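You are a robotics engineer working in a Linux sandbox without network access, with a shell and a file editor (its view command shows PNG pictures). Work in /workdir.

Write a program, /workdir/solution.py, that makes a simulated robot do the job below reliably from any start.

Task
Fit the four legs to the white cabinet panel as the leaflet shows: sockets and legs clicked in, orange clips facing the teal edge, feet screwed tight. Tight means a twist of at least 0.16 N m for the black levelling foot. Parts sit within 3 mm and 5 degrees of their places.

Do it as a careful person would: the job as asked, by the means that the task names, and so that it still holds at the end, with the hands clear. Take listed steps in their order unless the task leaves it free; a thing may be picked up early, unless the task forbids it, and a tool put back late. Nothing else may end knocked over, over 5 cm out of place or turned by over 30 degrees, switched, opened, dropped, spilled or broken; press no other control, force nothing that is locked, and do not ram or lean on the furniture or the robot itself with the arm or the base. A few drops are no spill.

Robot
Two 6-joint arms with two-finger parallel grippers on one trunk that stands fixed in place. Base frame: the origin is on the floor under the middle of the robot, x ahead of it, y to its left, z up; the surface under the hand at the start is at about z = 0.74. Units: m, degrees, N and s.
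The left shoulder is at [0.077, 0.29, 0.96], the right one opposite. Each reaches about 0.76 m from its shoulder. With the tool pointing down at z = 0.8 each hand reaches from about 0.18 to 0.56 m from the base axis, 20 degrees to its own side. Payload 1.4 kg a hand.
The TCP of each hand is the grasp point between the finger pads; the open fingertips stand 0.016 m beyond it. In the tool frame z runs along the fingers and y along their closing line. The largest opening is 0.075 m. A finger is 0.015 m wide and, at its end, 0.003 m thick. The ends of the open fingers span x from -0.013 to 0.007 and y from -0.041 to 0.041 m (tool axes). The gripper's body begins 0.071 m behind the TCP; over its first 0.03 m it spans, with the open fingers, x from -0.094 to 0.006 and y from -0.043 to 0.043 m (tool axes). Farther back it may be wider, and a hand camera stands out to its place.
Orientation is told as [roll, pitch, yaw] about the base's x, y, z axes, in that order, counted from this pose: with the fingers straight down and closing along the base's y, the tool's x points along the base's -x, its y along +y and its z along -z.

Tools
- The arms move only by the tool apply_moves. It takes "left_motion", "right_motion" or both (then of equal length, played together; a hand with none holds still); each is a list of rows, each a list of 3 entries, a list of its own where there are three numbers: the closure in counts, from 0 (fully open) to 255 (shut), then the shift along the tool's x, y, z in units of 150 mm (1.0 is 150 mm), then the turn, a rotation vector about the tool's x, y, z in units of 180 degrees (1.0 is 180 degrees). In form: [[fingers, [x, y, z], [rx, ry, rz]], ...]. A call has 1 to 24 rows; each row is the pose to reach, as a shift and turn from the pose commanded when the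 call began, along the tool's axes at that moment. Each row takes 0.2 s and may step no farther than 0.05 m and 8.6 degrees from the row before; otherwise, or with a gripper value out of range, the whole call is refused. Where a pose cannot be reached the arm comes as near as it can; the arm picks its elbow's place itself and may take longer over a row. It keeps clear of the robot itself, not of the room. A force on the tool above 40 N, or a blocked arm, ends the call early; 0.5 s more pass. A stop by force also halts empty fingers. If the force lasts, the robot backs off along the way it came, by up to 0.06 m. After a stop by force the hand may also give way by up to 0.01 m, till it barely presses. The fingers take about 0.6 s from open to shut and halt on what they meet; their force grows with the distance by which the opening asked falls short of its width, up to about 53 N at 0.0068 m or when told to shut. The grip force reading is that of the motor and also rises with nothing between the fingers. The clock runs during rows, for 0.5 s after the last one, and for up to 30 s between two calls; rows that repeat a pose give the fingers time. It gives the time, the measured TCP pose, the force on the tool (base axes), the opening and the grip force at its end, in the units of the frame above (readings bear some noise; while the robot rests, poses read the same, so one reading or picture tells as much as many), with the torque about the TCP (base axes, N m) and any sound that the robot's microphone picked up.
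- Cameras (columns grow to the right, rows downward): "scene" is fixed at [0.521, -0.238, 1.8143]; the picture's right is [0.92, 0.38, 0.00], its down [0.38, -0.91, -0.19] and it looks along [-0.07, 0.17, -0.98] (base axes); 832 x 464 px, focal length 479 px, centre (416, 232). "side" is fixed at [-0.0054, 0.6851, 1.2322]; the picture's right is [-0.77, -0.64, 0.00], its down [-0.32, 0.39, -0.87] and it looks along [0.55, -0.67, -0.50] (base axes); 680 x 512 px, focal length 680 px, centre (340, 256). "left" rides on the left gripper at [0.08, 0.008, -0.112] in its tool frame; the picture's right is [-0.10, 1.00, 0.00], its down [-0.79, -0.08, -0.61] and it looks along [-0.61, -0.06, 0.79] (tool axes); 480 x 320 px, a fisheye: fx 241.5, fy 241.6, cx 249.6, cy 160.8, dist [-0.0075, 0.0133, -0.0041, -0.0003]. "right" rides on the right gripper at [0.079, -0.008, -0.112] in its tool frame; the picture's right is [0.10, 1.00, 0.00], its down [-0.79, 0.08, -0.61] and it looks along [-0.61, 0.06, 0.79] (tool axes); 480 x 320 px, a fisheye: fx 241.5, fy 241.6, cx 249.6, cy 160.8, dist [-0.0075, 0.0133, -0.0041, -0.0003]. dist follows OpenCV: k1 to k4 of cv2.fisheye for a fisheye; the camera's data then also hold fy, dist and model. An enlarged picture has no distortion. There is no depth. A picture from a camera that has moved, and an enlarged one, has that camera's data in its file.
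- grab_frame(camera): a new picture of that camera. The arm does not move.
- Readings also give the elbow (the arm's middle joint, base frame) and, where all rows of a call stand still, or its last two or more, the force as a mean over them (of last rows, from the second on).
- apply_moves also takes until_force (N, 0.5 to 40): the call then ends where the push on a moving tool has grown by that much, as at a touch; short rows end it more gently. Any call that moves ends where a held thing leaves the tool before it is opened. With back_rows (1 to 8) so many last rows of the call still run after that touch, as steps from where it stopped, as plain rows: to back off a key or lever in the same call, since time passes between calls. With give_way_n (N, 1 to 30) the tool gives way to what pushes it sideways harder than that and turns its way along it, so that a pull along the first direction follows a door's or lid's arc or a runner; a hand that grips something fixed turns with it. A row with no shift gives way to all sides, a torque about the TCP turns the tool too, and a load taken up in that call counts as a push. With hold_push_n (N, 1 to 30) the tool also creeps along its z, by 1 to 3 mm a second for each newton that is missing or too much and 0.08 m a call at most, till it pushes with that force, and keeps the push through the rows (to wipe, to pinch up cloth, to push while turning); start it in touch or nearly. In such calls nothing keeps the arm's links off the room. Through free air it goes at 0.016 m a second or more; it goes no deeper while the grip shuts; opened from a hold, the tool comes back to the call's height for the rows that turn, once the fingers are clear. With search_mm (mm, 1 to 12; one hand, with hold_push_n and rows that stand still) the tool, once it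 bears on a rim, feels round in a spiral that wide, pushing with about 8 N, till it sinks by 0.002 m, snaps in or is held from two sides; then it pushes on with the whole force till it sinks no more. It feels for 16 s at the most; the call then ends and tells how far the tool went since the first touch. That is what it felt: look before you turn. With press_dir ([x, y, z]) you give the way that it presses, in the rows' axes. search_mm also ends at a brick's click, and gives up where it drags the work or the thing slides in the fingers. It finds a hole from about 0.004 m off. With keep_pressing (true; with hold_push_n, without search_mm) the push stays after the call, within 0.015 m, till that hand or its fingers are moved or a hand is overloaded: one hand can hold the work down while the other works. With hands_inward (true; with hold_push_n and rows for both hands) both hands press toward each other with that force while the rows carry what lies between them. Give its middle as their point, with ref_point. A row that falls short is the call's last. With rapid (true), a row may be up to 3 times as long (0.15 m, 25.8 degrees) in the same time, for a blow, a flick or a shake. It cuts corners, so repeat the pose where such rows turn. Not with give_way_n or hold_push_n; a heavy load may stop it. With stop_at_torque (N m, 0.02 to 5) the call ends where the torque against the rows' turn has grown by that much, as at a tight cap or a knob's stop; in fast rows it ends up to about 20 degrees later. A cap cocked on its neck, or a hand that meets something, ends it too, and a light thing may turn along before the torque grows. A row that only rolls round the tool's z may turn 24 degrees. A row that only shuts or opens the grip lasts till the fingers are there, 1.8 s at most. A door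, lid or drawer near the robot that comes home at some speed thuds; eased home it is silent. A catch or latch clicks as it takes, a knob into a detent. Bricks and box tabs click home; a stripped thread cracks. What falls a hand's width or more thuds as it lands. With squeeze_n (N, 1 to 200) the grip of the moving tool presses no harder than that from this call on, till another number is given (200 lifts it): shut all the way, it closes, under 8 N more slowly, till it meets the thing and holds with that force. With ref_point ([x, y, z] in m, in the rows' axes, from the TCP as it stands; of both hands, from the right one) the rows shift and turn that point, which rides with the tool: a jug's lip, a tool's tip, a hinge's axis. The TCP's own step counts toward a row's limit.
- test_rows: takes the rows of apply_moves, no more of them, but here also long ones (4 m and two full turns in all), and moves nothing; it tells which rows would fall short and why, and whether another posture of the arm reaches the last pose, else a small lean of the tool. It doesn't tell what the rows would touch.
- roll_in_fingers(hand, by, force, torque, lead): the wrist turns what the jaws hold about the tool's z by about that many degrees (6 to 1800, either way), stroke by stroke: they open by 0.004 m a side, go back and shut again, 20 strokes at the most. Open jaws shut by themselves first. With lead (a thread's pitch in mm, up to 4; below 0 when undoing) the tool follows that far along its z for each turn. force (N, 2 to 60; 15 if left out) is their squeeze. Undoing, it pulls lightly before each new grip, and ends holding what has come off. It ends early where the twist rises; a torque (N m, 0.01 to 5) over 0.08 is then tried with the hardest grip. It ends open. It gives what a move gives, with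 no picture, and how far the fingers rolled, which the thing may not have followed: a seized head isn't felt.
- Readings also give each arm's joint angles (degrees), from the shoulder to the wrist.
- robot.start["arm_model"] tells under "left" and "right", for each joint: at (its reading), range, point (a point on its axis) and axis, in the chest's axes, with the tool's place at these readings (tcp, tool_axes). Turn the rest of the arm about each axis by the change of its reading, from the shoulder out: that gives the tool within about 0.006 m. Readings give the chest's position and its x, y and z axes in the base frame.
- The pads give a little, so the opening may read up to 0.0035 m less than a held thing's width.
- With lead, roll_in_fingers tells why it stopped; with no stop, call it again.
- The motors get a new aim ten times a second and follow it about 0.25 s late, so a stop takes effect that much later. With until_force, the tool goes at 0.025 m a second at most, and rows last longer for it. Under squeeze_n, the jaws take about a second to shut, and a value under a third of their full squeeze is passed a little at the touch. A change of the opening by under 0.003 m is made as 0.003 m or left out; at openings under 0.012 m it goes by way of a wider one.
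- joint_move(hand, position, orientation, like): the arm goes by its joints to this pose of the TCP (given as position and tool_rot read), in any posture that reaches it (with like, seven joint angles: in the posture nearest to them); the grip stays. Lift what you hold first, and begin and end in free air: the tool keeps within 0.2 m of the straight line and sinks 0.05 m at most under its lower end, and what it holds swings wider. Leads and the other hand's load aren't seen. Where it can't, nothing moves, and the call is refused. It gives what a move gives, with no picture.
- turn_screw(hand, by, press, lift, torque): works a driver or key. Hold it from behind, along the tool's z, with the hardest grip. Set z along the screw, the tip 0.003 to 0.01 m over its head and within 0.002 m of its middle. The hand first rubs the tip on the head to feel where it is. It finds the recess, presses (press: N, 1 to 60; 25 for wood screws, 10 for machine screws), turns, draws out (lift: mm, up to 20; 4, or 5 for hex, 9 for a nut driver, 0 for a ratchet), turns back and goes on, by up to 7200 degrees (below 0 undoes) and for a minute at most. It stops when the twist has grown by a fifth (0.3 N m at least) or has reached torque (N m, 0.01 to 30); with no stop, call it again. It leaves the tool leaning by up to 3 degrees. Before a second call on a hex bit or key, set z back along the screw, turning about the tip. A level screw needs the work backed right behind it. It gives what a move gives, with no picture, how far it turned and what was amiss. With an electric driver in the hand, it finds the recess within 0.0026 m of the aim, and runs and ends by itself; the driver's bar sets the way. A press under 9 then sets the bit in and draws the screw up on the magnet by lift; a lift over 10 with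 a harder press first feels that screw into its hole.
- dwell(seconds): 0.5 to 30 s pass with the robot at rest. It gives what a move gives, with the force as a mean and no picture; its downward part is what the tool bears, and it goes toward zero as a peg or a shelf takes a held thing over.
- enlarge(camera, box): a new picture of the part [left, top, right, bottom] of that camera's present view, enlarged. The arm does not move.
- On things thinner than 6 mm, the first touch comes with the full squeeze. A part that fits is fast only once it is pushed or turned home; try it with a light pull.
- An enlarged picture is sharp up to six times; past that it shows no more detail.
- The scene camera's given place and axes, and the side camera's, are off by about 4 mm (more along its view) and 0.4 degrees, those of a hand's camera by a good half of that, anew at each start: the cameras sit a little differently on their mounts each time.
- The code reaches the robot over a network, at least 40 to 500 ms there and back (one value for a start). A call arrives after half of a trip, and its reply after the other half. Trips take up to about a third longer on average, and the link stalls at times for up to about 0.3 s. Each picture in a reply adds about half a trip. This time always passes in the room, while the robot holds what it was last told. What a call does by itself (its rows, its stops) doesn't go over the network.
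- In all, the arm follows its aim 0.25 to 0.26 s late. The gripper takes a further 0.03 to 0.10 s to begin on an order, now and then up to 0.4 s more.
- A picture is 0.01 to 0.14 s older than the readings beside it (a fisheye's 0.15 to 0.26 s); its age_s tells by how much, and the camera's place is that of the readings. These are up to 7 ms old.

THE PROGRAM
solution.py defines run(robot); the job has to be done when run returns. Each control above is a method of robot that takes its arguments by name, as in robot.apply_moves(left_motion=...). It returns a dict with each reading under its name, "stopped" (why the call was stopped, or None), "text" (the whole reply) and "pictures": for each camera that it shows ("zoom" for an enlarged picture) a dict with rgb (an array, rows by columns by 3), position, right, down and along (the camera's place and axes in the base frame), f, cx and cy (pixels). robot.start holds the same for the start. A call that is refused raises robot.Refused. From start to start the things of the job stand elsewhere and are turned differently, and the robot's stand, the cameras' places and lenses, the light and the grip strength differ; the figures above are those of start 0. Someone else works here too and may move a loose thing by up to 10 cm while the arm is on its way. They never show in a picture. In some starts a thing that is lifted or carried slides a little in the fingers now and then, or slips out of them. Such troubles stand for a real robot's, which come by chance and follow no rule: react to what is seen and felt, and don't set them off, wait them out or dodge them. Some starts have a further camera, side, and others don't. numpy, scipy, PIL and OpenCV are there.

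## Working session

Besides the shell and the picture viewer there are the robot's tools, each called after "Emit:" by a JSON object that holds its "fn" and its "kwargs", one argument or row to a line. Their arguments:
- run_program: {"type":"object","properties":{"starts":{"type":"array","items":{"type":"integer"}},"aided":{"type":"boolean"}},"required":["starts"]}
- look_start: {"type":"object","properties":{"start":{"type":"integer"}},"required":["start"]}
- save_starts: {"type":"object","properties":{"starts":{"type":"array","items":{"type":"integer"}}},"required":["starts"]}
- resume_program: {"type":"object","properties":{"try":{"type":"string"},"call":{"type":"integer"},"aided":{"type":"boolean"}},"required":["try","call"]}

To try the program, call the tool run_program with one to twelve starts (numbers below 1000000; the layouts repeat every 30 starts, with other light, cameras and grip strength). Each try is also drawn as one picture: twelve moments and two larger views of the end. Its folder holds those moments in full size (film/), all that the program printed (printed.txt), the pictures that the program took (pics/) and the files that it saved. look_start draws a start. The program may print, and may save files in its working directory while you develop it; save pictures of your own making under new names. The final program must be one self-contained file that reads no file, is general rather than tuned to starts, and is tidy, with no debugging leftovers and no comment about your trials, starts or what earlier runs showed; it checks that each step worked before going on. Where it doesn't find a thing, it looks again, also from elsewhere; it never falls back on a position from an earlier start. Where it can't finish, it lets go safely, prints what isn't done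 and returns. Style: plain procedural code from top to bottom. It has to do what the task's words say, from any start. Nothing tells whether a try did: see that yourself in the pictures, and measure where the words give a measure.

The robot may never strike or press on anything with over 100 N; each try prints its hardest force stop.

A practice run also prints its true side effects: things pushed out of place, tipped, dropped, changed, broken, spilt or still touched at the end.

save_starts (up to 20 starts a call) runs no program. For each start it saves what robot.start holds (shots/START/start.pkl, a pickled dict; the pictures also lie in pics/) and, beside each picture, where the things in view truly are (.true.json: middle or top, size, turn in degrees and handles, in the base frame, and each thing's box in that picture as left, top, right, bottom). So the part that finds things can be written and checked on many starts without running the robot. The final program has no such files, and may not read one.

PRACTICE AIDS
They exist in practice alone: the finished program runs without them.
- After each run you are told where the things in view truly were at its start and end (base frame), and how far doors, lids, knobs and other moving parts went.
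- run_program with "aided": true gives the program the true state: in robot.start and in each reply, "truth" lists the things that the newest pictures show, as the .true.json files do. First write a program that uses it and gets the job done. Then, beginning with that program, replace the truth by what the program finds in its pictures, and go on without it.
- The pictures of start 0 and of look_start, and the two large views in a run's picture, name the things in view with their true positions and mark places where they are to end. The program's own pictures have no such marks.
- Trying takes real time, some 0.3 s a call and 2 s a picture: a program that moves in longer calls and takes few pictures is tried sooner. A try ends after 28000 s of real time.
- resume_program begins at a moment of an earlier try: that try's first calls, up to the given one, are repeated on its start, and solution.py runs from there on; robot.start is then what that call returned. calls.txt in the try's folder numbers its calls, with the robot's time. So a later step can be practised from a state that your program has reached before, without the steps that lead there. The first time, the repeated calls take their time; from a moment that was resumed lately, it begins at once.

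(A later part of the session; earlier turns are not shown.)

```bash
cd /workdir && cat src/c_vision.py
```

```text
# ---------------------------------------------------------------- fitting shapes to pictures

def tones(view, kind):
    """Three images: one that is higher on this kind of thing than around it, the brightness, and their scale."""
    key = kind if kind in ("panel", "clip") else "grey"
    if key not in view:
        rgb = cv2.GaussianBlur(view["rgb"], (0, 0), 0.6)
        mix = {"panel": (0.3, 0, 0.7), "clip": (1.6, -2.4, 0), "grey": (-2.5, 0, 1.6)}[key]
        view[key] = rgb @ np.float32(mix), rgb.sum(2), cv2.blur(rgb.mean(2), (7, 7)) + 25
    return view[key]


def hide(view, things):
    """Leave out of later fits the parts of the picture that these things cover."""
    covered = [project(view, 1.04 * points - 0.04 * points.mean(0)) for points in map(outline, things)
               if carry(inverse(view["pose"]), points.mean(0))[2] > 0.05]
    mask = np.zeros(view["rgb"].shape[:2], np.uint8)
    for pixels in view["hidden"] + covered:
        cv2.fillConvexPoly(mask, cv2.convexHull(np.clip(pixels, -3000, 3000).astype(np.int32)), 1)
    view["open"] = 1 - cv2.dilate(mask, np.ones((5, 5))).astype(np.float32)
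    view["open"][[0, 1, -2, -1]] = view["open"][:, [0, 1, -2, -1]] = 0


def pixel_size(view, point):
    return length(point - view["pose"][:3, 3]) / view["f"]


def visible_edges(view, kind, pose, spacing):
    """Edge points in view, their pixels, the normals there (outward on the outline) and which are outline."""
    eye = carry(inverse(pose), view["pose"][:3, 3])
    points, ways = map(np.concatenate, edges(kind, eye, spacing))
    rays = unit(points - eye)
    across = np.cross(rays, ways)
    keep, across = length(across) > 0.2, unit(across)
    outer = np.ones(len(points), bool)
    if kind != "panel":
        def free(offset):
            return np.isinf(first_hit(kind, eye, unit(points + offset * across - eye)))
        near = 3.5 * pixel_size(view, pose[:3, 3])
        ahead, behind = free(0.0001), free(-0.0002)
        outer = ahead != behind
        keep &= (first_hit(kind, eye, rays) > length(points - eye) - 0.0005) & (outer | ~(free(near) | free(-near)))
        across[behind] *= -1
    world = carry(pose, points[keep])
    pixels = project(view, world)
    normals = unit(project(view, carry(pose, (points + 1e-4 * ways)[keep])) - pixels)[:, ::-1] * (1, -1)
    outward = project(view, carry(pose, (points + 1e-4 * across)[keep])) - pixels
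    normals *= np.sign((normals * outward).sum(1))[:, None]
    shown = carry(inverse(view["pose"]), world)[:, 2] > 0.03
    return world[shown], pixels[shown], normals[shown], outer[keep][shown]


def edge_steps(view, kind, pixels, normals, outer, half):
    """The step in tone across each edge point, at several places of each.

    A grey part may be lighter or darker than what lies behind it, unless that is known to be the table.
    """
    tone, light = (sample(image, pixels - half * normals[:, None]) - sample(image, pixels + half * normals[:, None])
                   for image in tones(view, kind)[:2])
    if kind not in ("panel", "clip"):
        plain = on_table(on_ray(view, pixels.mean(1), TABLE), 0.004) & view.get("plain", True)
        tone = np.where(plain[:, None], tone, np.hypot(tone, 0.25 * light))
    return np.where(outer[:, None], tone, np.abs(light)) * sample(view["open"], pixels)


def rough_match(view, kind, pose, reach):
    """Slide a thing level within reach to where the picture bears it out best. Returns the pose and its merit."""
    _, pixels, normals, outer = visible_edges(view, kind, pose, 0.005)
    if len(pixels) < 8:
        return pose, 0.0
    step = max(0.002, reach / 17)
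    grid = np.arange(-reach, reach + 1e-6, step)
    slides = np.stack(np.meshgrid(grid, grid, [0.0]), -1).reshape(-1, 3)
    centre = middle(kind, pose)
    moved = pixels[:, None] + project(view, centre + slides) - project(view, centre)
    steps = edge_steps(view, kind, moved, normals, outer, max(0.8 * step / pixel_size(view, centre), 1.3))
    merits = (np.clip(steps / sample(tones(view, kind)[2], moved) / 0.35, -0.3, 1) - 0.3).sum(0)
    return shift(*slides[merits.argmax()]) @ pose, merits.max()


def fit(view, kind, pose, spread, reaches, axes=np.eye(3)):
    """Refine a pose on the picture's edges, searching ever nearer (reaches, in m).

    The spread tells how far it may be off in shift and turn, along these axes. Returns the pose, the
    share of the visible outline that was found, how many points that outline has, and a merit.
    """
    centre = middle(kind, pose)
    size, frame = pixel_size(view, centre), shift(*centre)
    frame[:3, :3] = axes
    start, change, prior = inverse(frame) @ pose, np.zeros(6), np.diag(1 / np.square(spread))
    result = {"kind": kind, "pose": pose, "share": 0.0, "outline": 0, "merit": -99.0}
    for reach in reaches:
        reach = max(reach / size, 2.0)
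        points, pixels, normals, outer = visible_edges(view, kind, pose, 0.004 if kind == "panel" else 0.002)
        if len(points) < 8:
            return result
        offsets = np.arange(-np.ceil(reach), np.ceil(reach) + 0.1, 0.5)
        places = pixels[:, None] + offsets[:, None] * normals[:, None]
        steps = np.maximum(edge_steps(view, kind, places, normals, outer, 1.0), 0)
        best = (np.sqrt(steps) * np.exp(-0.5 * (offsets / reach) ** 2)).argmax(1)
        around = np.clip(best[:, None] + np.arange(-3, 4), 0, len(offsets) - 1)
        peaks = np.take_along_axis(steps, around, 1)
        strength = peaks.max(1) / sample(tones(view, kind)[2], pixels[:, None])[:, 0]
        peaks = np.maximum(peaks - 0.5 * peaks.max(1, keepdims=True), 0) + 1e-9
        misses = (peaks * offsets[around]).sum(1) / peaks.sum(1)
        shown = sample(view["open"], pixels[:, None])[:, 0] > 0.99
        trust = np.clip(strength / 0.12 - 0.5, 0, 1) * np.where(outer, 1, 0.3) * shown
        slopes = np.stack([((project(view, points + 1e-5 * axis) - pixels) * normals).sum(1) / 1e-5
                           for axis in axes.T], 1)
        slopes = np.hstack([slopes, np.cross(carry(inverse(frame), points) - change[:3], slopes)])
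        step = np.zeros(6)
        for scale in (reach, reach / 2, reach / 3, reach / 4):
            weights = trust / (scale**2 + (misses - slopes @ step) ** 2)
            information = slopes.T * weights @ slopes / 3
            step = np.linalg.solve(information + prior, slopes.T * weights @ misses / 3 - prior @ change)
        change = change + step
        pose = frame @ pose_of(change) @ start
        found = trust * (np.abs(misses - slopes @ step) < max(0.0007 / size, 1.4))
    count = max((outer & shown).sum(), 1)
    merit = found[outer].sum() - 0.5 * count + (found / 0.3 - 0.45)[~outer & shown].sum() * 0.5
    return {"kind": kind, "pose": pose, "share": found[outer].sum() / count, "outline": count, "merit": merit}


# ---------------------------------------------------------------- finding things

def support(point):
    """The height of what lies under a point: the panel, a rack or the table."""
    for thing in JOB["fixtures"] + [JOB["panel"]]:
        local = carry(inverse(thing["pose"]), point) * (1, 1, 0)
        if thing["kind"] in ("panel", "rack") and distance(thing["kind"], local) <= 0:
            return thing["pose"][2, 3], thing["kind"]
    return TABLE, "table"


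def resting(kind, point, tilt, azimuth):
    """The pose of a part that rests at that tilt with its middle over the point."""
    pose = spin("z", azimuth) @ spin("y", tilt * DEG) @ shift(z=-HEIGHT[kind] / 2)
    height, under = support(point)
    sunk = 0.012 if (kind, tilt, under) == ("socket", 0, "rack") else 0
    return shift(point[0], point[1], height - sunk - carry(pose, hull_points(kind))[:, 2].min()) @ pose


def on_ray(view, pixels, z):
    """The points at height z that show at these pixels."""
    rays = np.insert((pixels - view["centre"]) / view["f"], 2, 1, -1) @ view["pose"][:3, :3].T
    return view["pose"][:3, 3] + rays * (z - view["pose"][2, 3]) / np.minimum(rays[..., 2:], -1e-3)


def end_for_end(leg):
    return leg @ shift(z=HEIGHT["leg"]) @ spin("y", np.pi)


def ridges(view, leg):
    """How plainly the ridges of a thread show at the top of a leg with this pose."""
    eye = carry(inverse(leg), view["pose"][:3, 3])
    around, z = np.meshgrid(np.arctan2(eye[1], eye[0]) + np.linspace(-0.8, 0.8, 7), np.linspace(0.069, 0.097, 57),
                            indexing="ij")
    pixels = project(view, carry(leg, np.stack([0.0155 * np.cos(around), 0.0155 * np.sin(around), z], -1)))
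    shades = np.diff(np.log(sample(tones(view, "leg")[1], pixels) + 30)) * sample(view["open"], pixels)[:, 1:]
    return np.abs(shades @ (np.hanning(56) * np.exp(2j * np.pi * z[0, 1:] / PITCH))).mean()


def thread_up(view, leg, guesses):
    """Turn a leg's pose so that its top is the threaded end. A guess is overruled only by plain ridges."""
    alike = [guess[:3, 2] @ leg[:3, 2] for guess in guesses if abs(guess[:3, 2] @ leg[:3, 2]) > 0.7]
    leg = end_for_end(leg) if sum(alike) < 0 else leg
    bar = 3 * ridges(view, leg) + 0.1 if alike else ridges(view, leg)
    return end_for_end(leg) if ridges(view, end_for_end(leg)) > bar else leg


def match(view, kind, point, reach, guesses=()):
    """The best fit of a part of this kind near the point, resting in any way or posed as guessed."""
    trials = []
    for tilt in RESTS[kind]:
        turns = 24 if kind == "clip" else 1 if tilt % 180 == 0 else 18 if kind == "leg" else 12
        for azimuth in np.arange(turns) * (np.pi if kind == "leg" else 2 * np.pi) / turns:
            height = middle(kind, resting(kind, point, tilt, azimuth))[2]
            pose = resting(kind, on_ray(view, project(view, point), height), tilt, azimuth)
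            trials.append((*rough_match(view, kind, pose, reach), tilt))
    trials.sort(key=lambda trial: -trial[1])
    tilts = [trial[2] for trial in trials]
    spread, reaches = (0.005, 0.005, 0.0015, 0.06, 0.06, 0.2), (0.004, 0.003, 0.002, 0.001, 0.001)
    parts = [fit(view, kind, rough_match(view, kind, pose, share * reach)[0], spread, reaches)
             for pose in guesses for share in (0, 0.3, 1)]
    for rank, (pose, _, tilt) in enumerate(trials):
        if rank < 2 or tilts.index(tilt) == rank and rank < 16:
            parts.append(fit(view, kind, pose, spread, reaches))
            parts[-1]["merit"] -= 18 * (tilt == 180)
    part = max(parts, key=lambda part: part["merit"])
    if kind == "leg":
        part["pose"] = thread_up(view, part["pose"], guesses)
    return part


def blobs(view, mask, smallest, largest):
    """Points on the table where the mask is thickest, within these radii."""
    depth = cv2.distanceTransform(mask.astype(np.uint8), cv2.DIST_L2, 5)
    points = []
    while len(points) < 60:
        row, column = np.unravel_index(depth.argmax(), depth.shape)
        point = on_ray(view, np.array([column, row]) + 0.5, TABLE + 0.018)
        radius = depth[row, column]
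        if radius < max(smallest / pixel_size(view, point), 2):
            break
        if radius * pixel_size(view, point) < largest:
            points.append(point)
        cv2.circle(depth, (int(column), int(row)), int(1.6 * radius) + 1, 0, -1)
    return points


def is_seen(part):
    return part["share"] > 0.55 and part["share"] * part["outline"] > 45


def filling(view, mask, part):
    """How much of a part's inside the mask takes up."""
    centre = middle(part["kind"], part["pose"])
    points = centre + np.multiply.outer((0.3, 0.5, 0.7), carry(part["pose"], hull_points(part["kind"])) - centre)
    shown = sample(view["open"], project(view, points))
    return (sample(mask.astype(np.float32), project(view, points)) * shown).sum() / max(shown.sum(), 1)


def covers(thing, point):
    """Whether a point lies in a thing, or among the props behind the leaflet."""
    kind, local = thing["kind"], carry(inverse(thing["pose"]), point)
    if kind == "leaflet":
        return local[2] < 0.006 and abs(local[1]) < 0.215
    return distance(kind, local) < 0.006 or kind in RESTS and length(local - HEIGHT[kind] / 2 * UP) < 0.025


def parts_in(view, known):
    """The loose parts in a picture, beside the things known already."""
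    hide(view, known)
    red, green, blue = cv2.split(np.log(cv2.GaussianBlur(view["rgb"], (0, 0), 1.2) + 10))
    pixels = np.stack(np.meshgrid(*map(np.arange, red.shape[::-1])), -1)
    table = on_table(on_ray(view, pixels, TABLE + 0.018), -0.005) & (view["open"] > 0)
    if table.sum() < 2000:
        return []
    wood = np.percentile((red - blue)[table], 65)
    is_wood = table & (np.abs(red - blue - wood) < 0.1)
    darkness = np.median(red[is_wood]) - red
    grey = (wood - red + blue + 0.25 * np.clip(darkness - 0.5, 0, 1) > 0.28) & (darkness > -0.1) & (green - red < 0.2)
    orange = (table & (red - green > np.median((red - green)[is_wood]) + 0.26)).astype(np.uint8)
    for contour in cv2.findContours(orange, cv2.RETR_EXTERNAL, cv2.CHAIN_APPROX_SIMPLE)[0]:
        cv2.fillConvexPoly(orange, cv2.convexHull(contour), 1)
    found = []
    for kinds, mask, smallest in ((("clip",), orange > 0, 0.008), (("socket", "foot", "leg"), grey, 0.012)):
        for point in blobs(view, mask & table, smallest, 0.036):
            if any(covers(part, point) for part in found):
                continue
            part = max((match(view, kind, point, 0.034 if kind == "leg" else 0.014) for kind in kinds),
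                       key=lambda part: part["merit"])
            point = middle(part["kind"], part["pose"])
            is_new = on_table(point, -0.02) and not any(covers(other, point) for other in found + known)
            if is_new and is_seen(part) and part["share"] * filling(view, mask, part) > 0.42:
                found.append(part)
    return found


def find_board(view, likeness, corners, xs, ys, turns):
    """Where a flat thing with these corners stands out most among the places given: contrast and pose."""
    points, ways = map(np.concatenate, lines([(corners[k - 1], corners[k]) for k in range(4)], 0.03))
    inward = corners.mean(0) - points
    inward = 0.008 * unit(inward - ways * (inward * ways).sum(1, keepdims=True))
    x, y = (grid.ravel() for grid in np.meshgrid(xs, ys))
    best = (-1.0, None)
    for turn in turns * DEG:
        poses = shift(x, y) @ spin("z", turn)
        inner, outer = (project(view, carry(poses, points + side * inward)) for side in (1, -1))
        steps = np.clip(sample(likeness, inner) - sample(likeness, outer), -0.2, 0.4) * within(view, outer)
        if steps.mean(1).max() > best[0]:
            best = steps.mean(1).max(), poses[steps.mean(1).argmax()]
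    return best


def top_corners(kind):
    return box_corners(BOXES[kind][0])[[1, 3, 7, 5]]


def find_panel(view):
    """Find the white panel anywhere before the robot, and which of its long edges is the teal one."""
    corners = top_corners("panel") + PANEL_TOP * UP
    contrast, pose = find_board(view, np.log(tones(view, "panel")[0] + 25), corners, np.arange(0.25, 0.75, 0.008),
                                np.arange(-0.3, 0.3, 0.008), np.arange(0, 180, 4))
    pose = shift(z=PANEL_TOP) @ pose
    label = np.stack(np.meshgrid(np.linspace(0.095, 0.125, 9), np.linspace(-0.04, 0.04, 15), 0.0), -1)[:, :, 0]
    teal = [np.diff(np.log(sample(view["rgb"], project(view, carry(pose, label * (side, 1, 1)))) + 10))[..., 0].mean()
            for side in (1, -1)]
    move_panel(pose @ spin("z", np.pi * (teal[1] > teal[0])))
    hide(view, JOB["fitted"])
    panel = fit(view, "panel", JOB["panel"]["pose"], (0.01, 0.01, 0.01, 0.003, 0.003, 0.1),
                (0.012, 0.008, 0.005, 0.003, 0.002, 0.001))
    if panel["share"] < 0.6 or abs(teal[1] - teal[0]) < 0.05:
        raise Setback("the panel is not to be seen")
    move_panel(panel["pose"])


def move_panel(pose):
    """Take this as the panel's pose, set level, with all that is fitted to it."""
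    pose = shift(pose[0, 3], pose[1, 3], PANEL_TOP) @ spin("z", heading(pose))
    change = pose @ inverse(JOB["panel"]["pose"])
    for thing in JOB["fitted"] + [JOB["panel"]]:
        thing["pose"] = change @ thing["pose"]


def find_table(view):
    """The x of the table's front edge and the y of its left and right edges; it is darker beyond them."""
    x, y = JOB["panel"]["pose"][:2, 3]
    xs, ys = np.arange(x + 0.2, 0.12, -0.002), np.arange(y - 0.52, y + 0.52, 0.002)
    pixels = project(view, np.stack(np.meshgrid(xs, ys, TABLE, indexing="ij"), -1)[:, :, 0])
    green = np.ma.array(np.log(sample(view["rgb"], pixels)[..., 1] + 10), mask=sample(view["open"], pixels) < 0.99)

    def drops(image):
        steps = np.ma.sort(image[:, :-9] - np.ma.maximum(image[:, 3:-6], image[:, 9:]), 0)
        usual = steps[steps.count(0) * 7 // 10, np.arange(steps.shape[1])].filled(0)
        return np.pad(np.clip(usual, 0, 0.3) * (steps.count(0) > 40), (1, 8))

    span = round(TABLE_WIDTH / 0.002)
    right = np.argmax(drops(green[:200])[span:] + drops(green[:200, ::-1])[::-1][:-span])
    fronts = drops(green[:, right:right + span].T) * (xs < x - 0.13)
    return xs[np.argmax(np.append(fronts[:-1] > 0.14, True))], ys[right + span], ys[right]


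def on_table(point, inset):
    front, left, right = JOB["table"]
    return (point[..., 0] > front + inset) & (point[..., 0] < 0.9) & (
        point[..., 1] < left - inset) & (point[..., 1] > right + inset)


def find_fixtures(view):
    """The racks, the leaflet, the table and the cabinet along its right edge."""
    x, y = JOB["panel"]["pose"][:2, 3]
    fixtures = []
    red, green, blue = cv2.split(np.log(cv2.GaussianBlur(view["rgb"], (0, 0), 1.5) + 10))
    for side in (-1, 1):
        contrast, pose = find_board(view, green - blue, top_corners("rack") + (TABLE + 0.016) * UP,
                                    x + np.arange(-0.2, 0.2, 0.005), y + side * np.arange(0.14, 0.36, 0.005),
                                    np.arange(0, 180, 4))
        if contrast > 0.2:
            fixtures.append({"kind": "rack", "pose": shift(z=TABLE + 0.016) @ pose})
    lean = shift(z=TABLE) @ spin("y", -60 * DEG)
    paper = cv2.morphologyEx(blue - red + 0.3 * blue, cv2.MORPH_CLOSE, np.ones((5, 5)))
    contrast, pose = find_board(view, paper, carry(lean, top_corners("leaflet")), x + np.arange(0.12, 0.42, 0.006),
                                y + np.arange(-0.25, 0.25, 0.008), np.arange(-24, 25, 2))
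    fixtures.append({"kind": "leaflet", "pose": pose @ lean})
    hide(view, fixtures + [JOB["panel"]])
    JOB["table"] = find_table(view)
    return fixtures + [{"kind": "table", "pose": shift(z=TABLE)},
                       {"kind": "cabinet", "pose": shift(0, JOB["table"][2], TABLE)}]


def find_trunk(view):
    """The robot's own trunk as the scene camera has it, which is off by as much as all else that it sees."""
    hide(view, [])
    beam = fit(dict(view, plain=False), "beam", np.eye(4), (0.008, 0.008, 1e-4, 1e-4, 1e-4, 0.004),
               (0.016, 0.012, 0.008, 0.005, 0.003))
    return [dict(thing, pose=beam["pose"] @ thing["pose"]) for thing in BODY]


def sharp_scene(whole):
    """The scene camera's picture, pieced together from enlarged ones where the work lies."""
    size = np.array(whole["rgb"].shape[1::-1])
    zoom = min((whole["pose"][2, 3] - TABLE) / whole["f"] / 0.001, 6)
    view = {"rgb": cv2.resize(whole["rgb"], None, fx=zoom, fy=zoom), "pose": whole["pose"], "f": whole["f"] * zoom,
            "centre": whole["centre"] * zoom, "hidden": []}
    points = np.stack(np.meshgrid(np.arange(0.1, 0.9, 0.02), np.arange(-0.7, 0.7, 0.02), TABLE), -1).reshape(-1, 3)
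    pixels = project(whole, points[on_table(points, -0.06)])
    pixels, tile = pixels[within(whole, pixels)], size / zoom
    low, high = pixels.min(0), pixels.max(0)
    starts = [np.linspace(first, max(last - span, first), int((last - first) / span) + 1)
              for first, last, span in zip(low, high, tile)]
    for corner in np.stack(np.meshgrid(*starts), -1).reshape(-1, 2):
        if ((pixels > corner) & (pixels < corner + tile)).all(1).any():
            paste(view, scene_view([*corner, *np.minimum(corner + tile, size)]))
    return view


def paste(view, piece):
    scale = view["f"] / piece["f"]
    offset = view["centre"] - 0.5 - scale * (piece["centre"] - 0.5)
    cv2.warpAffine(piece["rgb"], np.c_[scale * np.eye(2), offset], view["rgb"].shape[1::-1], view["rgb"],
                   borderMode=cv2.BORDER_TRANSPARENT)
```

```bash
cd /workdir && cat src/d_plan.py
```

```text
# ---------------------------------------------------------------- keeping clear

# Balls that stand for a part in the hand: x, y, z, radius.
PART_BALLS = {
    "socket": [(0, 0, 0.02, 0.028)],
    "leg": [(0, 0, z, 0.018) for z in (0.012, 0.037, 0.063, 0.088)],
    "clip": [(0, 0, 0.008, 0.023), (0.036, -0.015, 0.008, 0.012), (0.036, 0.015, 0.008, 0.012)],
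    "foot": [(0, 0, 0.02, 0.028)],
}
# Balls along the arm: the link, then x, y, z, radius.
ARM_BALLS = np.array([(2, 0, 0, 0.1, 0.045), (2, 0, 0, 0.18, 0.042), (3, 0, 0, 0, 0.042), (4, 0, 0, 0, 0.04),
                      (4, -0.036, 0, 0, 0.032), (5, 0, 0, 0.04, 0.035)])


def hand_balls(gap):
    """Balls that fill the gripper and its camera: x, y, z in the tool frame, radius, and the room it should have."""
    balls = []
    for count, z in enumerate((0.0145, 0.006, -0.006, -0.02, -0.036, -0.05), 2):
        radius = np.interp(z, (-0.055, 0.016), (0.011, 0.0015))
        front = np.interp(z, (-0.052, 0.016), (-0.094, -0.007))
        balls += [(x, side * (gap / 2 + radius), z, radius, 0.0042 - 0.08 * z)
                  for x in np.linspace(front + 1.4 * radius, 0.006 - radius, count) for side in (-1, 1)]
    balls += [(x, y, -0.077, 0.016, 0.009) for x in (-0.08, -0.056, -0.032, -0.008) for y in (-0.029, 0, 0.029)]
    balls += [(x, y, -0.1, 0.016, 0.011) for x in (-0.08, -0.044, -0.008) for y in (-0.029, 0.029)]
    balls += [(x, 0, -0.125, 0.013, 0.01) for x in (0.01, 0.033, 0.056)]
    camera = carry(shift(0.086, 0, -0.117) @ spin("y", -38 * DEG), box_corners((-0.008, -0.016, -0.008, 0.008, 0.016, 0.008)))
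    return np.array(balls + [(*corner, 0.006, 0.009) for corner in camera])


def obstacles(part=None):
    """All things but this part, which may be one that is only thought to be elsewhere."""
    own = part and part.get("was", part)
    return [thing for thing in JOB["fixtures"] + JOB["loose"] + JOB["fitted"] + [JOB["panel"]] if thing is not own]


def distance_to(things, points):
    """How far each point is from the nearest of the things, up to 0.1 m."""
    flat = points.reshape(-1, 3)
    nearest = np.full(len(flat), 0.1)
    for thing in things:
        hull = carry(thing["pose"], hull_points(thing["kind"]))
        near = np.arange(len(flat))
        for axis in (2, 1, 0):
            values = flat[near, axis]
            near = near[(values > hull[:, axis].min() - 0.07) & (values < hull[:, axis].max() + 0.07)]
        if len(near):
            nearest[near] = np.minimum(nearest[near], distance(thing["kind"], carry(inverse(thing["pose"]), flat[near])))
    return nearest.reshape(points.shape[:-1])


def in_sight(eye, points):
    """Which of the points nothing hides from the eye."""
    hits = [first_hit(thing["kind"], carry(inverse(thing["pose"]), eye), unit(points - eye) @ thing["pose"][:3, :3])
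            for thing in JOB["fixtures"] + JOB["fitted"]]
    return np.min(np.where(np.greater(hits, 0), hits, np.inf), 0) > length(points - eye) - 0.005


def ball_places(frames, balls):
    """Where these balls of the hand and those of the arm lie, for each set of frames."""
    arm = [carry(frames[:, int(ball[0])], ball[1:4])[:, None] for ball in ARM_BALLS]
    return np.concatenate([carry(frames[:, 6], balls[:, :3])] + arm, 1)


def clearances(hand, q, balls, things):
    """For each row of motor angles, the room round each of these balls and of the arm's, and what it should be.

    The robot guards its own body by the motors' angles, wherever the hand truly is, so both count there.
    """
    frames = true_links(hand, q)
    points = ball_places(frames, balls)
    room = np.minimum(distance_to(things, points), distance_to(BODY, ball_places(links(hand, q), balls)) - 0.005)
    for link, size in ((1, UPPER_ARM), (2, FOREARM)):
        local = carry(inverse(frames[:, link]), points[:, :len(balls)])
        local[..., 2] -= np.clip(local[..., 2], 0, size)
        room[:, :len(balls)] = np.minimum(room[:, :len(balls)], length(local) - 0.042)
    return room - np.append(balls[:, 3], ARM_BALLS[:, 4]), np.append(balls[:, 4], [0.012] * len(ARM_BALLS))


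def rate(hand, tools, gap, things, ways=((0, 0),), costs=0.0):
    """Add to the costs of tool poses for tight places, tight joints and a straight elbow; inf rules a pose out.

    Each pose is tried raised and drawn back along the fingers by each pair of lengths in ways.
    """
    flat = tools.reshape(-1, 4, 4)
    worst = np.where(np.isfinite(costs) & (tools[..., 2, 2] < 0.2), 0, np.inf).ravel()
    for up, back in ways:
        alive = np.flatnonzero(np.isfinite(worst))
        q = motor_angles(hand, shift(z=up) @ flat[alive] @ shift(z=-back))
        worst[alive[slack(q) < 0]] = np.inf
        alive, q = alive[slack(q) >= 0], q[slack(q) >= 0]
        room, wanted = clearances(hand, q, hand_balls(gap), things)
        ease = (room / wanted).min(1)
        cost = 6 * np.maximum(1.3 - ease, 0) ** 2 + 2 * np.maximum(1 - slack(q) / (12 * DEG), 0) ** 2
        cost += 3 * np.maximum(1 - (q[:, 2] - JOINT_LOW[2]) / (30 * DEG), 0) ** 2
        fits = (room > (0.4 - 0.04 * JOB["setbacks"]) * wanted - 0.0008).all(1)
        worst[alive] = np.maximum(worst[alive], np.where(fits, cost, np.inf))
    return costs + worst.reshape(tools.shape[:-2])


def route(hand, start, goal, gap, held, margin=0.025):
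    """Waypoints from start to goal (motor angles) that keep the margin from all things, or None."""
    balls, things = hand_balls(gap), obstacles()
    if held:
        extra = np.array(PART_BALLS[held["kind"]])
        balls = np.vstack([balls, np.c_[carry(held["grip"], extra[:, :3]), extra[:, 3], extra[:, 3]]])
    ends = np.array([start, goal])
    at_ends = clearances(hand, ends, balls, things)[0].min(1)

    def is_clear(q):
        moved = vector_of((inverse(links(hand, ends)[:, None, 6]) @ links(hand, q)[:, 6]).reshape(-1, 4, 4))
        away = (length(moved[:, :3]) + 0.1 * length(moved[:, 3:])).reshape(2, -1)
        need = np.minimum((at_ends[:, None] - 0.002 + 0.15 * away).min(0), margin)
        return clearances(hand, q, balls, things)[0].min(1) > need

    known = {}

    def is_open(first, second):
        key = first.tobytes() + second.tobytes()
        if key not in known:
            known[key] = is_clear(np.linspace(first, second, int(np.abs(second - first).max() / 0.04) + 4)[1:-1]).all()
        return known[key]

    if is_open(start, goal):
        return [goal]
    vias = [start + share * (goal - start) - (0, back, fold, 0, 0, 0) for share in (0, 0.15, 0.5, 0.85, 1)
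            for back in (0.12, 0.25, 0.45, 0.7) for fold in (-0.25, 0, 0.15)]
    vias = np.vstack([vias, ends.repeat(40, 0) + JOB["chance"].normal((0, -0.2, 0, 0, 0, 0), 0.2, (80, 6))])
    vias = vias[slack(vias) > 0]
    vias = vias[is_clear(vias)]
    weights = np.array([1, 1, 1, 0.5, 0.4, 0.25])
    lengths = length((vias - start) * weights)[:, None] + length((vias[:, None] - vias) * weights) + length(
        (vias - goal) * weights) - 0.15 * np.eye(len(vias))
    for first, second in zip(*np.unravel_index(np.argsort(lengths, axis=None), lengths.shape)):
        way = [start, vias[first], vias[second], goal]
        if all(is_open(way[k], way[k + 1]) for k in (0, 2, 1)):
            return way[1:]
        if len(known) > 400:
            break
    return None


# ---------------------------------------------------------------- choosing grips

WIDTH = {"socket": 0.044, "leg": 0.032, "clip": 0.044, "foot": 0.0556}
OPENING = {"socket": 0.060, "leg": 0.041, "clip": 0.060, "foot": 0.072}
# Heights of a part's lower end over the panel: where it meets its hole or leg, and where it then comes to rest.
RIM = {"socket": 0.0, "leg": 0.028, "clip": 0.105, "foot": 0.105}
SEAT = {"socket": -0.012, "leg": 0.005, "clip": 0.028, "foot": 0.096}
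HOVER, LIFT, DRAG = 0.045, 0.018, 0.055


def grips(kind, awkward=False):
    """Tool poses in a part's frame, by the turn about its axis and the style of grip, and what each costs.

    A style is a tilt from the axis, a height on it, and how far the tool stays short of it.
    """
    styles = []
    for tilt in np.arange(-90, 91, 3.75 if awkward and kind != "leg" else 7.5) * DEG:
        tip = 0.008 * np.cos(tilt) + 0.007 * abs(np.sin(tilt))
        height, short = {"socket": (0.02 + tip, 0.008), "clip": (0.004 + tip, 0.008), "foot": (0.029, 0.004),
                         "leg": (0.078, 0.007)}[kind]
        styles.append((tilt, height, short, 0 if kind == "leg" else 0.6 * tilt**2))
        if awkward and kind != "leg" and abs(tilt) > 30 * DEG:
            styles.append((tilt, height, 0.013, 2 + 0.6 * tilt**2))
    if awkward and kind == "leg":
        styles += [(side * tilt * DEG, height, short, 300 * (short - 0.007) + 1) for side in (-1, 1)
                   for tilt in range(45, 150, 15) for height in (0.015, 0.05, 0.085) for short in (0.007, 0.011, 0.0145)]
    tilt, height, short, costs = np.array(styles).T
    azimuth = np.arange(0, 360, 7.5 if awkward else 10)[:, None] * DEG
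    tools = shift(z=height) @ spin("z", azimuth) @ pointing(0, tilt) @ shift(z=-short)
    balls = hand_balls(WIDTH[kind] + 0.005)
    tried = tools if kind == "clip" else tools[:1]
    fits = (distance(kind, carry(tried, balls[:, :3])) - balls[:, 3]).min(-1) > 0.0015
    return tools, np.where(fits, costs, np.inf) + 0 * azimuth


def seat(kind, hole):
    return JOB["panel"]["pose"] @ shift(*HOLES[hole]) @ shift(z=SEAT[kind])


def strain(hand, tools, force):
    """The cost of pressing down with that force, by how far the soft joints have to be wound up.

    The robot refuses an aim that lies in its own body, even if the hand never gets there.
    """
    wound = motor_angles(hand, tools, -force * UP)
    cost = (np.abs(wound - motor_angles(hand, tools)).max(-1) / (13 * DEG)) ** 4
    room = clearances(hand, wound.reshape(-1, 6), hand_balls(0.04)[-35:], [])[0].min(1).reshape(cost.shape)
    return np.where((slack(wound) > -2 * DEG) & (room > 0.008), np.minimum(cost, 4), 5)


def placing_costs(hand, kind, hole, tools, costs=0.0):
    """The costs of putting a part in at this hole, for tool poses given in its frame."""
    tools, top = seat(kind, hole) @ tools, RIM[kind] - SEAT[kind] + 0.03
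    ways = [(up, 0) for up in np.linspace(0, top, int(top / 0.03) + 2)]
    costs = rate(hand, tools, OPENING[kind], obstacles(), ways, costs)
    return costs + (strain(hand, tools, 24) if kind == "socket" else 1 - tools[..., 2, 2] ** 2)


def picking_costs(hand, part, tools, costs=0.0, more_things=()):
    """The costs of taking a part up or putting it down, for tool poses given in its frame."""
    tools, gap, things = part["pose"] @ tools, OPENING[part["kind"]], [*obstacles(part), *more_things]
    costs = np.where(tools[..., 2, 2] < -0.4, costs, np.inf)
    costs = rate(hand, tools, gap, things + [part], ((0, 0), (0, 0.02), (0, HOVER)), costs)
    return np.maximum(costs, rate(hand, tools, gap, things, ((LIFT, 0), (LIFT, 0.03)), usable(costs)))


def usable(costs):
    return np.where(np.isinf(costs), np.inf, 0.0)


def turned_freely(kind, costs):
    """A round part may be put down with any turn about its axis."""
    return costs if kind == "clip" else costs.min(0)


def tilt_of(pose):
    return np.arccos(np.clip(pose[2, 2], -1, 1)) / DEG


def free_spots(part):
    """The part in poses in which it could be put down for a new grip, at the roomiest spots near the arms."""
    kind = part["kind"]
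    points = np.stack(np.meshgrid(np.arange(0.26, 0.62, 0.02), np.arange(-0.5, 0.5, 0.02), TABLE + 0.02), -1)
    points = points.reshape(-1, 3)[on_table(points.reshape(-1, 3), 0.07)]
    on_panel = np.abs(carry(inverse(JOB["panel"]["pose"]), points)[:, :2] / (0.06, 0.09)).max(1) < 1
    things = [thing for thing in obstacles(part) if thing["kind"] not in ("table", "panel")]
    room = np.where(on_panel, distance_to(things, points + 0.02 * UP), distance_to(things + [JOB["panel"]], points))
    merits = np.where(room > (0.058 if kind == "leg" else 0.046), np.minimum(room, 0.07), -np.inf)
    merits -= 0.05 * length(points[:, :2] - (0.38, 0)) + JOB["chance"].uniform(0, 0.005, len(points))
    spots = []
    while np.isfinite(merits.max()) and len(spots) < 6:
        spots.append(points[merits.argmax()])
        merits[length(points - spots[-1]) < 0.08] = -np.inf
    tilts = (90,) if kind == "leg" else [tilt for tilt in RESTS[kind] if tilt < tilt_of(part["pose"]) + 20]
    return [{"kind": kind, "pose": resting(kind, spot, tilt, azimuth * DEG)} for spot in spots for tilt in tilts
            for azimuth in (range(0, 360, 45) if tilt or kind == "clip" else [0])]


def best_of(costs):
    """The least of the costs, with a little chance in it so that a second try goes another way, and its index."""
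    costs = costs + JOB["chance"].uniform(0, 0.02 + 0.3 * JOB["setbacks"], costs.shape)
    return costs.min(), np.unravel_index(costs.argmin(), costs.shape)


def misses_at(part):
    """How often a part has been missed at this place."""
    return sum(length(middle(part["kind"], part["pose"]) - point) < 0.02 for point in JOB["misses"])


def pick_options(parts, awkward):
    """Each hand on each of the parts, with the costs of its grips; doubtful parts cost more."""
    options = []
    for part in parts:
        doubt = 3 * misses_at(part) + 2 * (part.get("merit", 99) < 30)
        options += [(hand, part, picking_costs(hand, part, *grips(part["kind"], awkward)) + doubt) for hand in HANDS]
    return [option for option in options if np.isfinite(option[2]).any()]


def staging_plans(options, placing):
    """Plans to put one of the parts down where a better grip can be had; placing holds the costs from then on."""
    plans = []
    for hand in HANDS:
        mine = [option for option in options if option[0] == hand]
        if not mine:
            continue
        kind = mine[0][1]["kind"]
        (tools, costs), (plain_tools, plain_costs) = grips(kind, True), grips(kind)
        easiest = turned_freely(kind, np.min([option[2] for option in mine], 0))
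        for spot in free_spots(mine[0][1]):
            level = np.abs((spot["pose"] @ tools)[..., 2, 1]) < (0.1 if tilt_of(spot["pose"]) > 60 else 0.5)
            worthwhile = level & (easiest < easiest.min() + 4)
            putting = turned_freely(kind, picking_costs(hand, spot, tools, np.where(worthwhile, 0, np.inf)))
            if np.isfinite(putting).any():
                onward = min(picking_costs(other, spot, plain_tools, plain_costs + placing[other]).min() for other in HANDS)
                onward = 4 + min(onward, 30 + tilt_of(spot["pose"]) / 10)
                plans += [{"cost": best_of(picking + putting + onward)[0], "hand": hand, "part": part, "tools": tools,
                           "costs": costs + putting, "spot": spot} for _, part, picking in mine]
    return plans


def hardship(part, more_things=()):
    """The cost of the easiest grip in which a part can be taken up."""
    return min(picking_costs(hand, part, *grips(part["kind"], True), more_things).min() for hand in HANDS)


def remoteness(part):
    """The cost of a part's place, by its distance from the shoulders and the grips that it leaves."""
    reach = min(length(middle(part["kind"], part["pose"]) - SHOULDER[hand]) for hand in HANDS)
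    return 60 * max(reach - 0.6, 0) + min(hardship(part), 12)


def drag_ways(part):
    """The best directions in which to draw a part to a better place, with their costs. A leg goes along or across."""
    kind, axis, present = part["kind"], part["pose"][:3, 2], remoteness(part)
    things = [thing for thing in obstacles(part) if thing["kind"] != "table"]
    ways = []
    for way in carry(spin("z", np.arctan2(axis[1], axis[0])), circle(1, 0, 4 if kind == "leg" else 12)):
        halfway, moved = (dict(part, pose=shift(*step * way) @ part["pose"], was=part) for step in (DRAG / 2, DRAG))
        end, cost = middle(kind, moved["pose"]), remoteness(moved)
        room = distance_to(things, np.array([outline(halfway), outline(moved)])).min()
        if on_table(end, 0.025) and cost <= present:
            ways.append((cost + 250 * max(0.012 - room, 0) + 2 * ~in_sight(JOB["scene_eye"], end[None])[0], way))
    return sorted(ways, key=lambda way: way[0])[:4]


def drag_plans(part):
    """Plans to draw a part out of an awkward place with the shut fingertips: on a foot, in a clip or behind the rest."""
    kind, chance, count = part["kind"], JOB["chance"], 15000
    centre, things, plans = middle(kind, part["pose"]), obstacles(part), []
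    on_top = kind == "foot" and abs(part["pose"][2, 2]) > 0.9
    if kind == "leg" and not 60 < tilt_of(part["pose"]) < 120:
        return []
    for way_cost, way in drag_ways(part):
        back = ((centre - outline(part)) @ way).max()
        behind = (0, 0) if on_top else (0, 0.012) if kind == "clip" else (back, back + 0.022)
        highest = centre[2] + (0.021 if on_top else 0.008 if kind == "leg" else 0.002)
        heights = (highest if on_top else support(centre)[0] + 0.003, highest)
        tips = centre - way * chance.uniform(*behind, (count, 1))
        tips[:, 2] = chance.uniform(*heights, count)
        tilts = chance.uniform(0, 68, count) * DEG
        tools = shift(*tips.T) @ pointing(chance.uniform(-90, 90, count) * DEG, tilts)
        tools = tools @ spin("z", chance.uniform(-120, 120, count) * DEG)
        corners = FINGERTIP[carry(tools, FINGERTIP)[..., 2].argmin(1)]
        tools = tools @ shift(*-corners.T)
        nearer = shift(*way * (0 if on_top or kind == "clip" else 0.005))
        for hand in HANDS:
            costs = rate(hand, tools, 0, things + [part], ((0, 0), (0.015, 0), (0.03, 0), (0.02, HOVER)),
                         tilts**2 + 150 * (tips[:, 2] - tips[:, 2].min()))
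            for change, others in ((nearer, things + [part]), (shift(*DRAG * way), things)):
                costs = rate(hand, change @ tools, 0, others, ((0, 0), (0.03, 0)), costs)
            if np.isfinite(costs).any():
                cost, index = best_of(costs)
                plans.append({"cost": 10 + (way_cost + cost) / 2, "hand": hand, "part": part, "tool": tools[index],
                              "way": way, "fingertip": corners[index] if on_top else None})
    return plans


def plans_for(parts, kind, hole):
    """Plans for getting one of these parts to the hole, or at least nearer to it."""
    plans, placing = [], {}

    def least():
        return min((plan["cost"] for plan in plans), default=np.inf)

    for awkward in (False, True):
        if least() < 7:
            break
        tools, costs = grips(kind, awkward)
        options = pick_options(parts, awkward)
        if awkward and kind == "leg":
            break
        placing[awkward] = {hand: turned_freely(kind, placing_costs(hand, kind, hole, tools, usable(costs)))
                            for hand in HANDS}
        for hand, part, picking in options:
            way = length(part["pose"][:2, 3] - seat(kind, hole)[:2, 3])
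            plans.append({"cost": best_of(picking + placing[awkward][hand] + way)[0], "hand": hand, "part": part,
                          "tools": tools, "costs": costs + placing[awkward][hand]})
    if least() > 7:
        plans += staging_plans(options, placing[False])
    if least() > 12:
        plans += [plan for part in parts for plan in drag_plans(part)]
    return [plan for plan in plans if np.isfinite(plan["cost"])]


def choose(kind, hole):
    """The best plan for this hole, or None. The part that would be the hardest to get at later on goes first."""
    parts = [part for part in JOB["loose"] if part["kind"] == kind]
    later = [{"kind": kind, "pose": seat(kind, other)} for other in range(len(HOLES))]
    ranks = [(hardship(part, later), part) for part in parts if part.get("merit", 99) > 30 and JOB["setbacks"] < 6]
    for group in [[part] for rank, part in sorted(ranks, key=lambda entry: -entry[0]) if rank > 5] + [parts]:
        plans = plans_for(group, kind, hole)
        if plans:
            return min(plans, key=lambda plan: plan["cost"])
    return None
```

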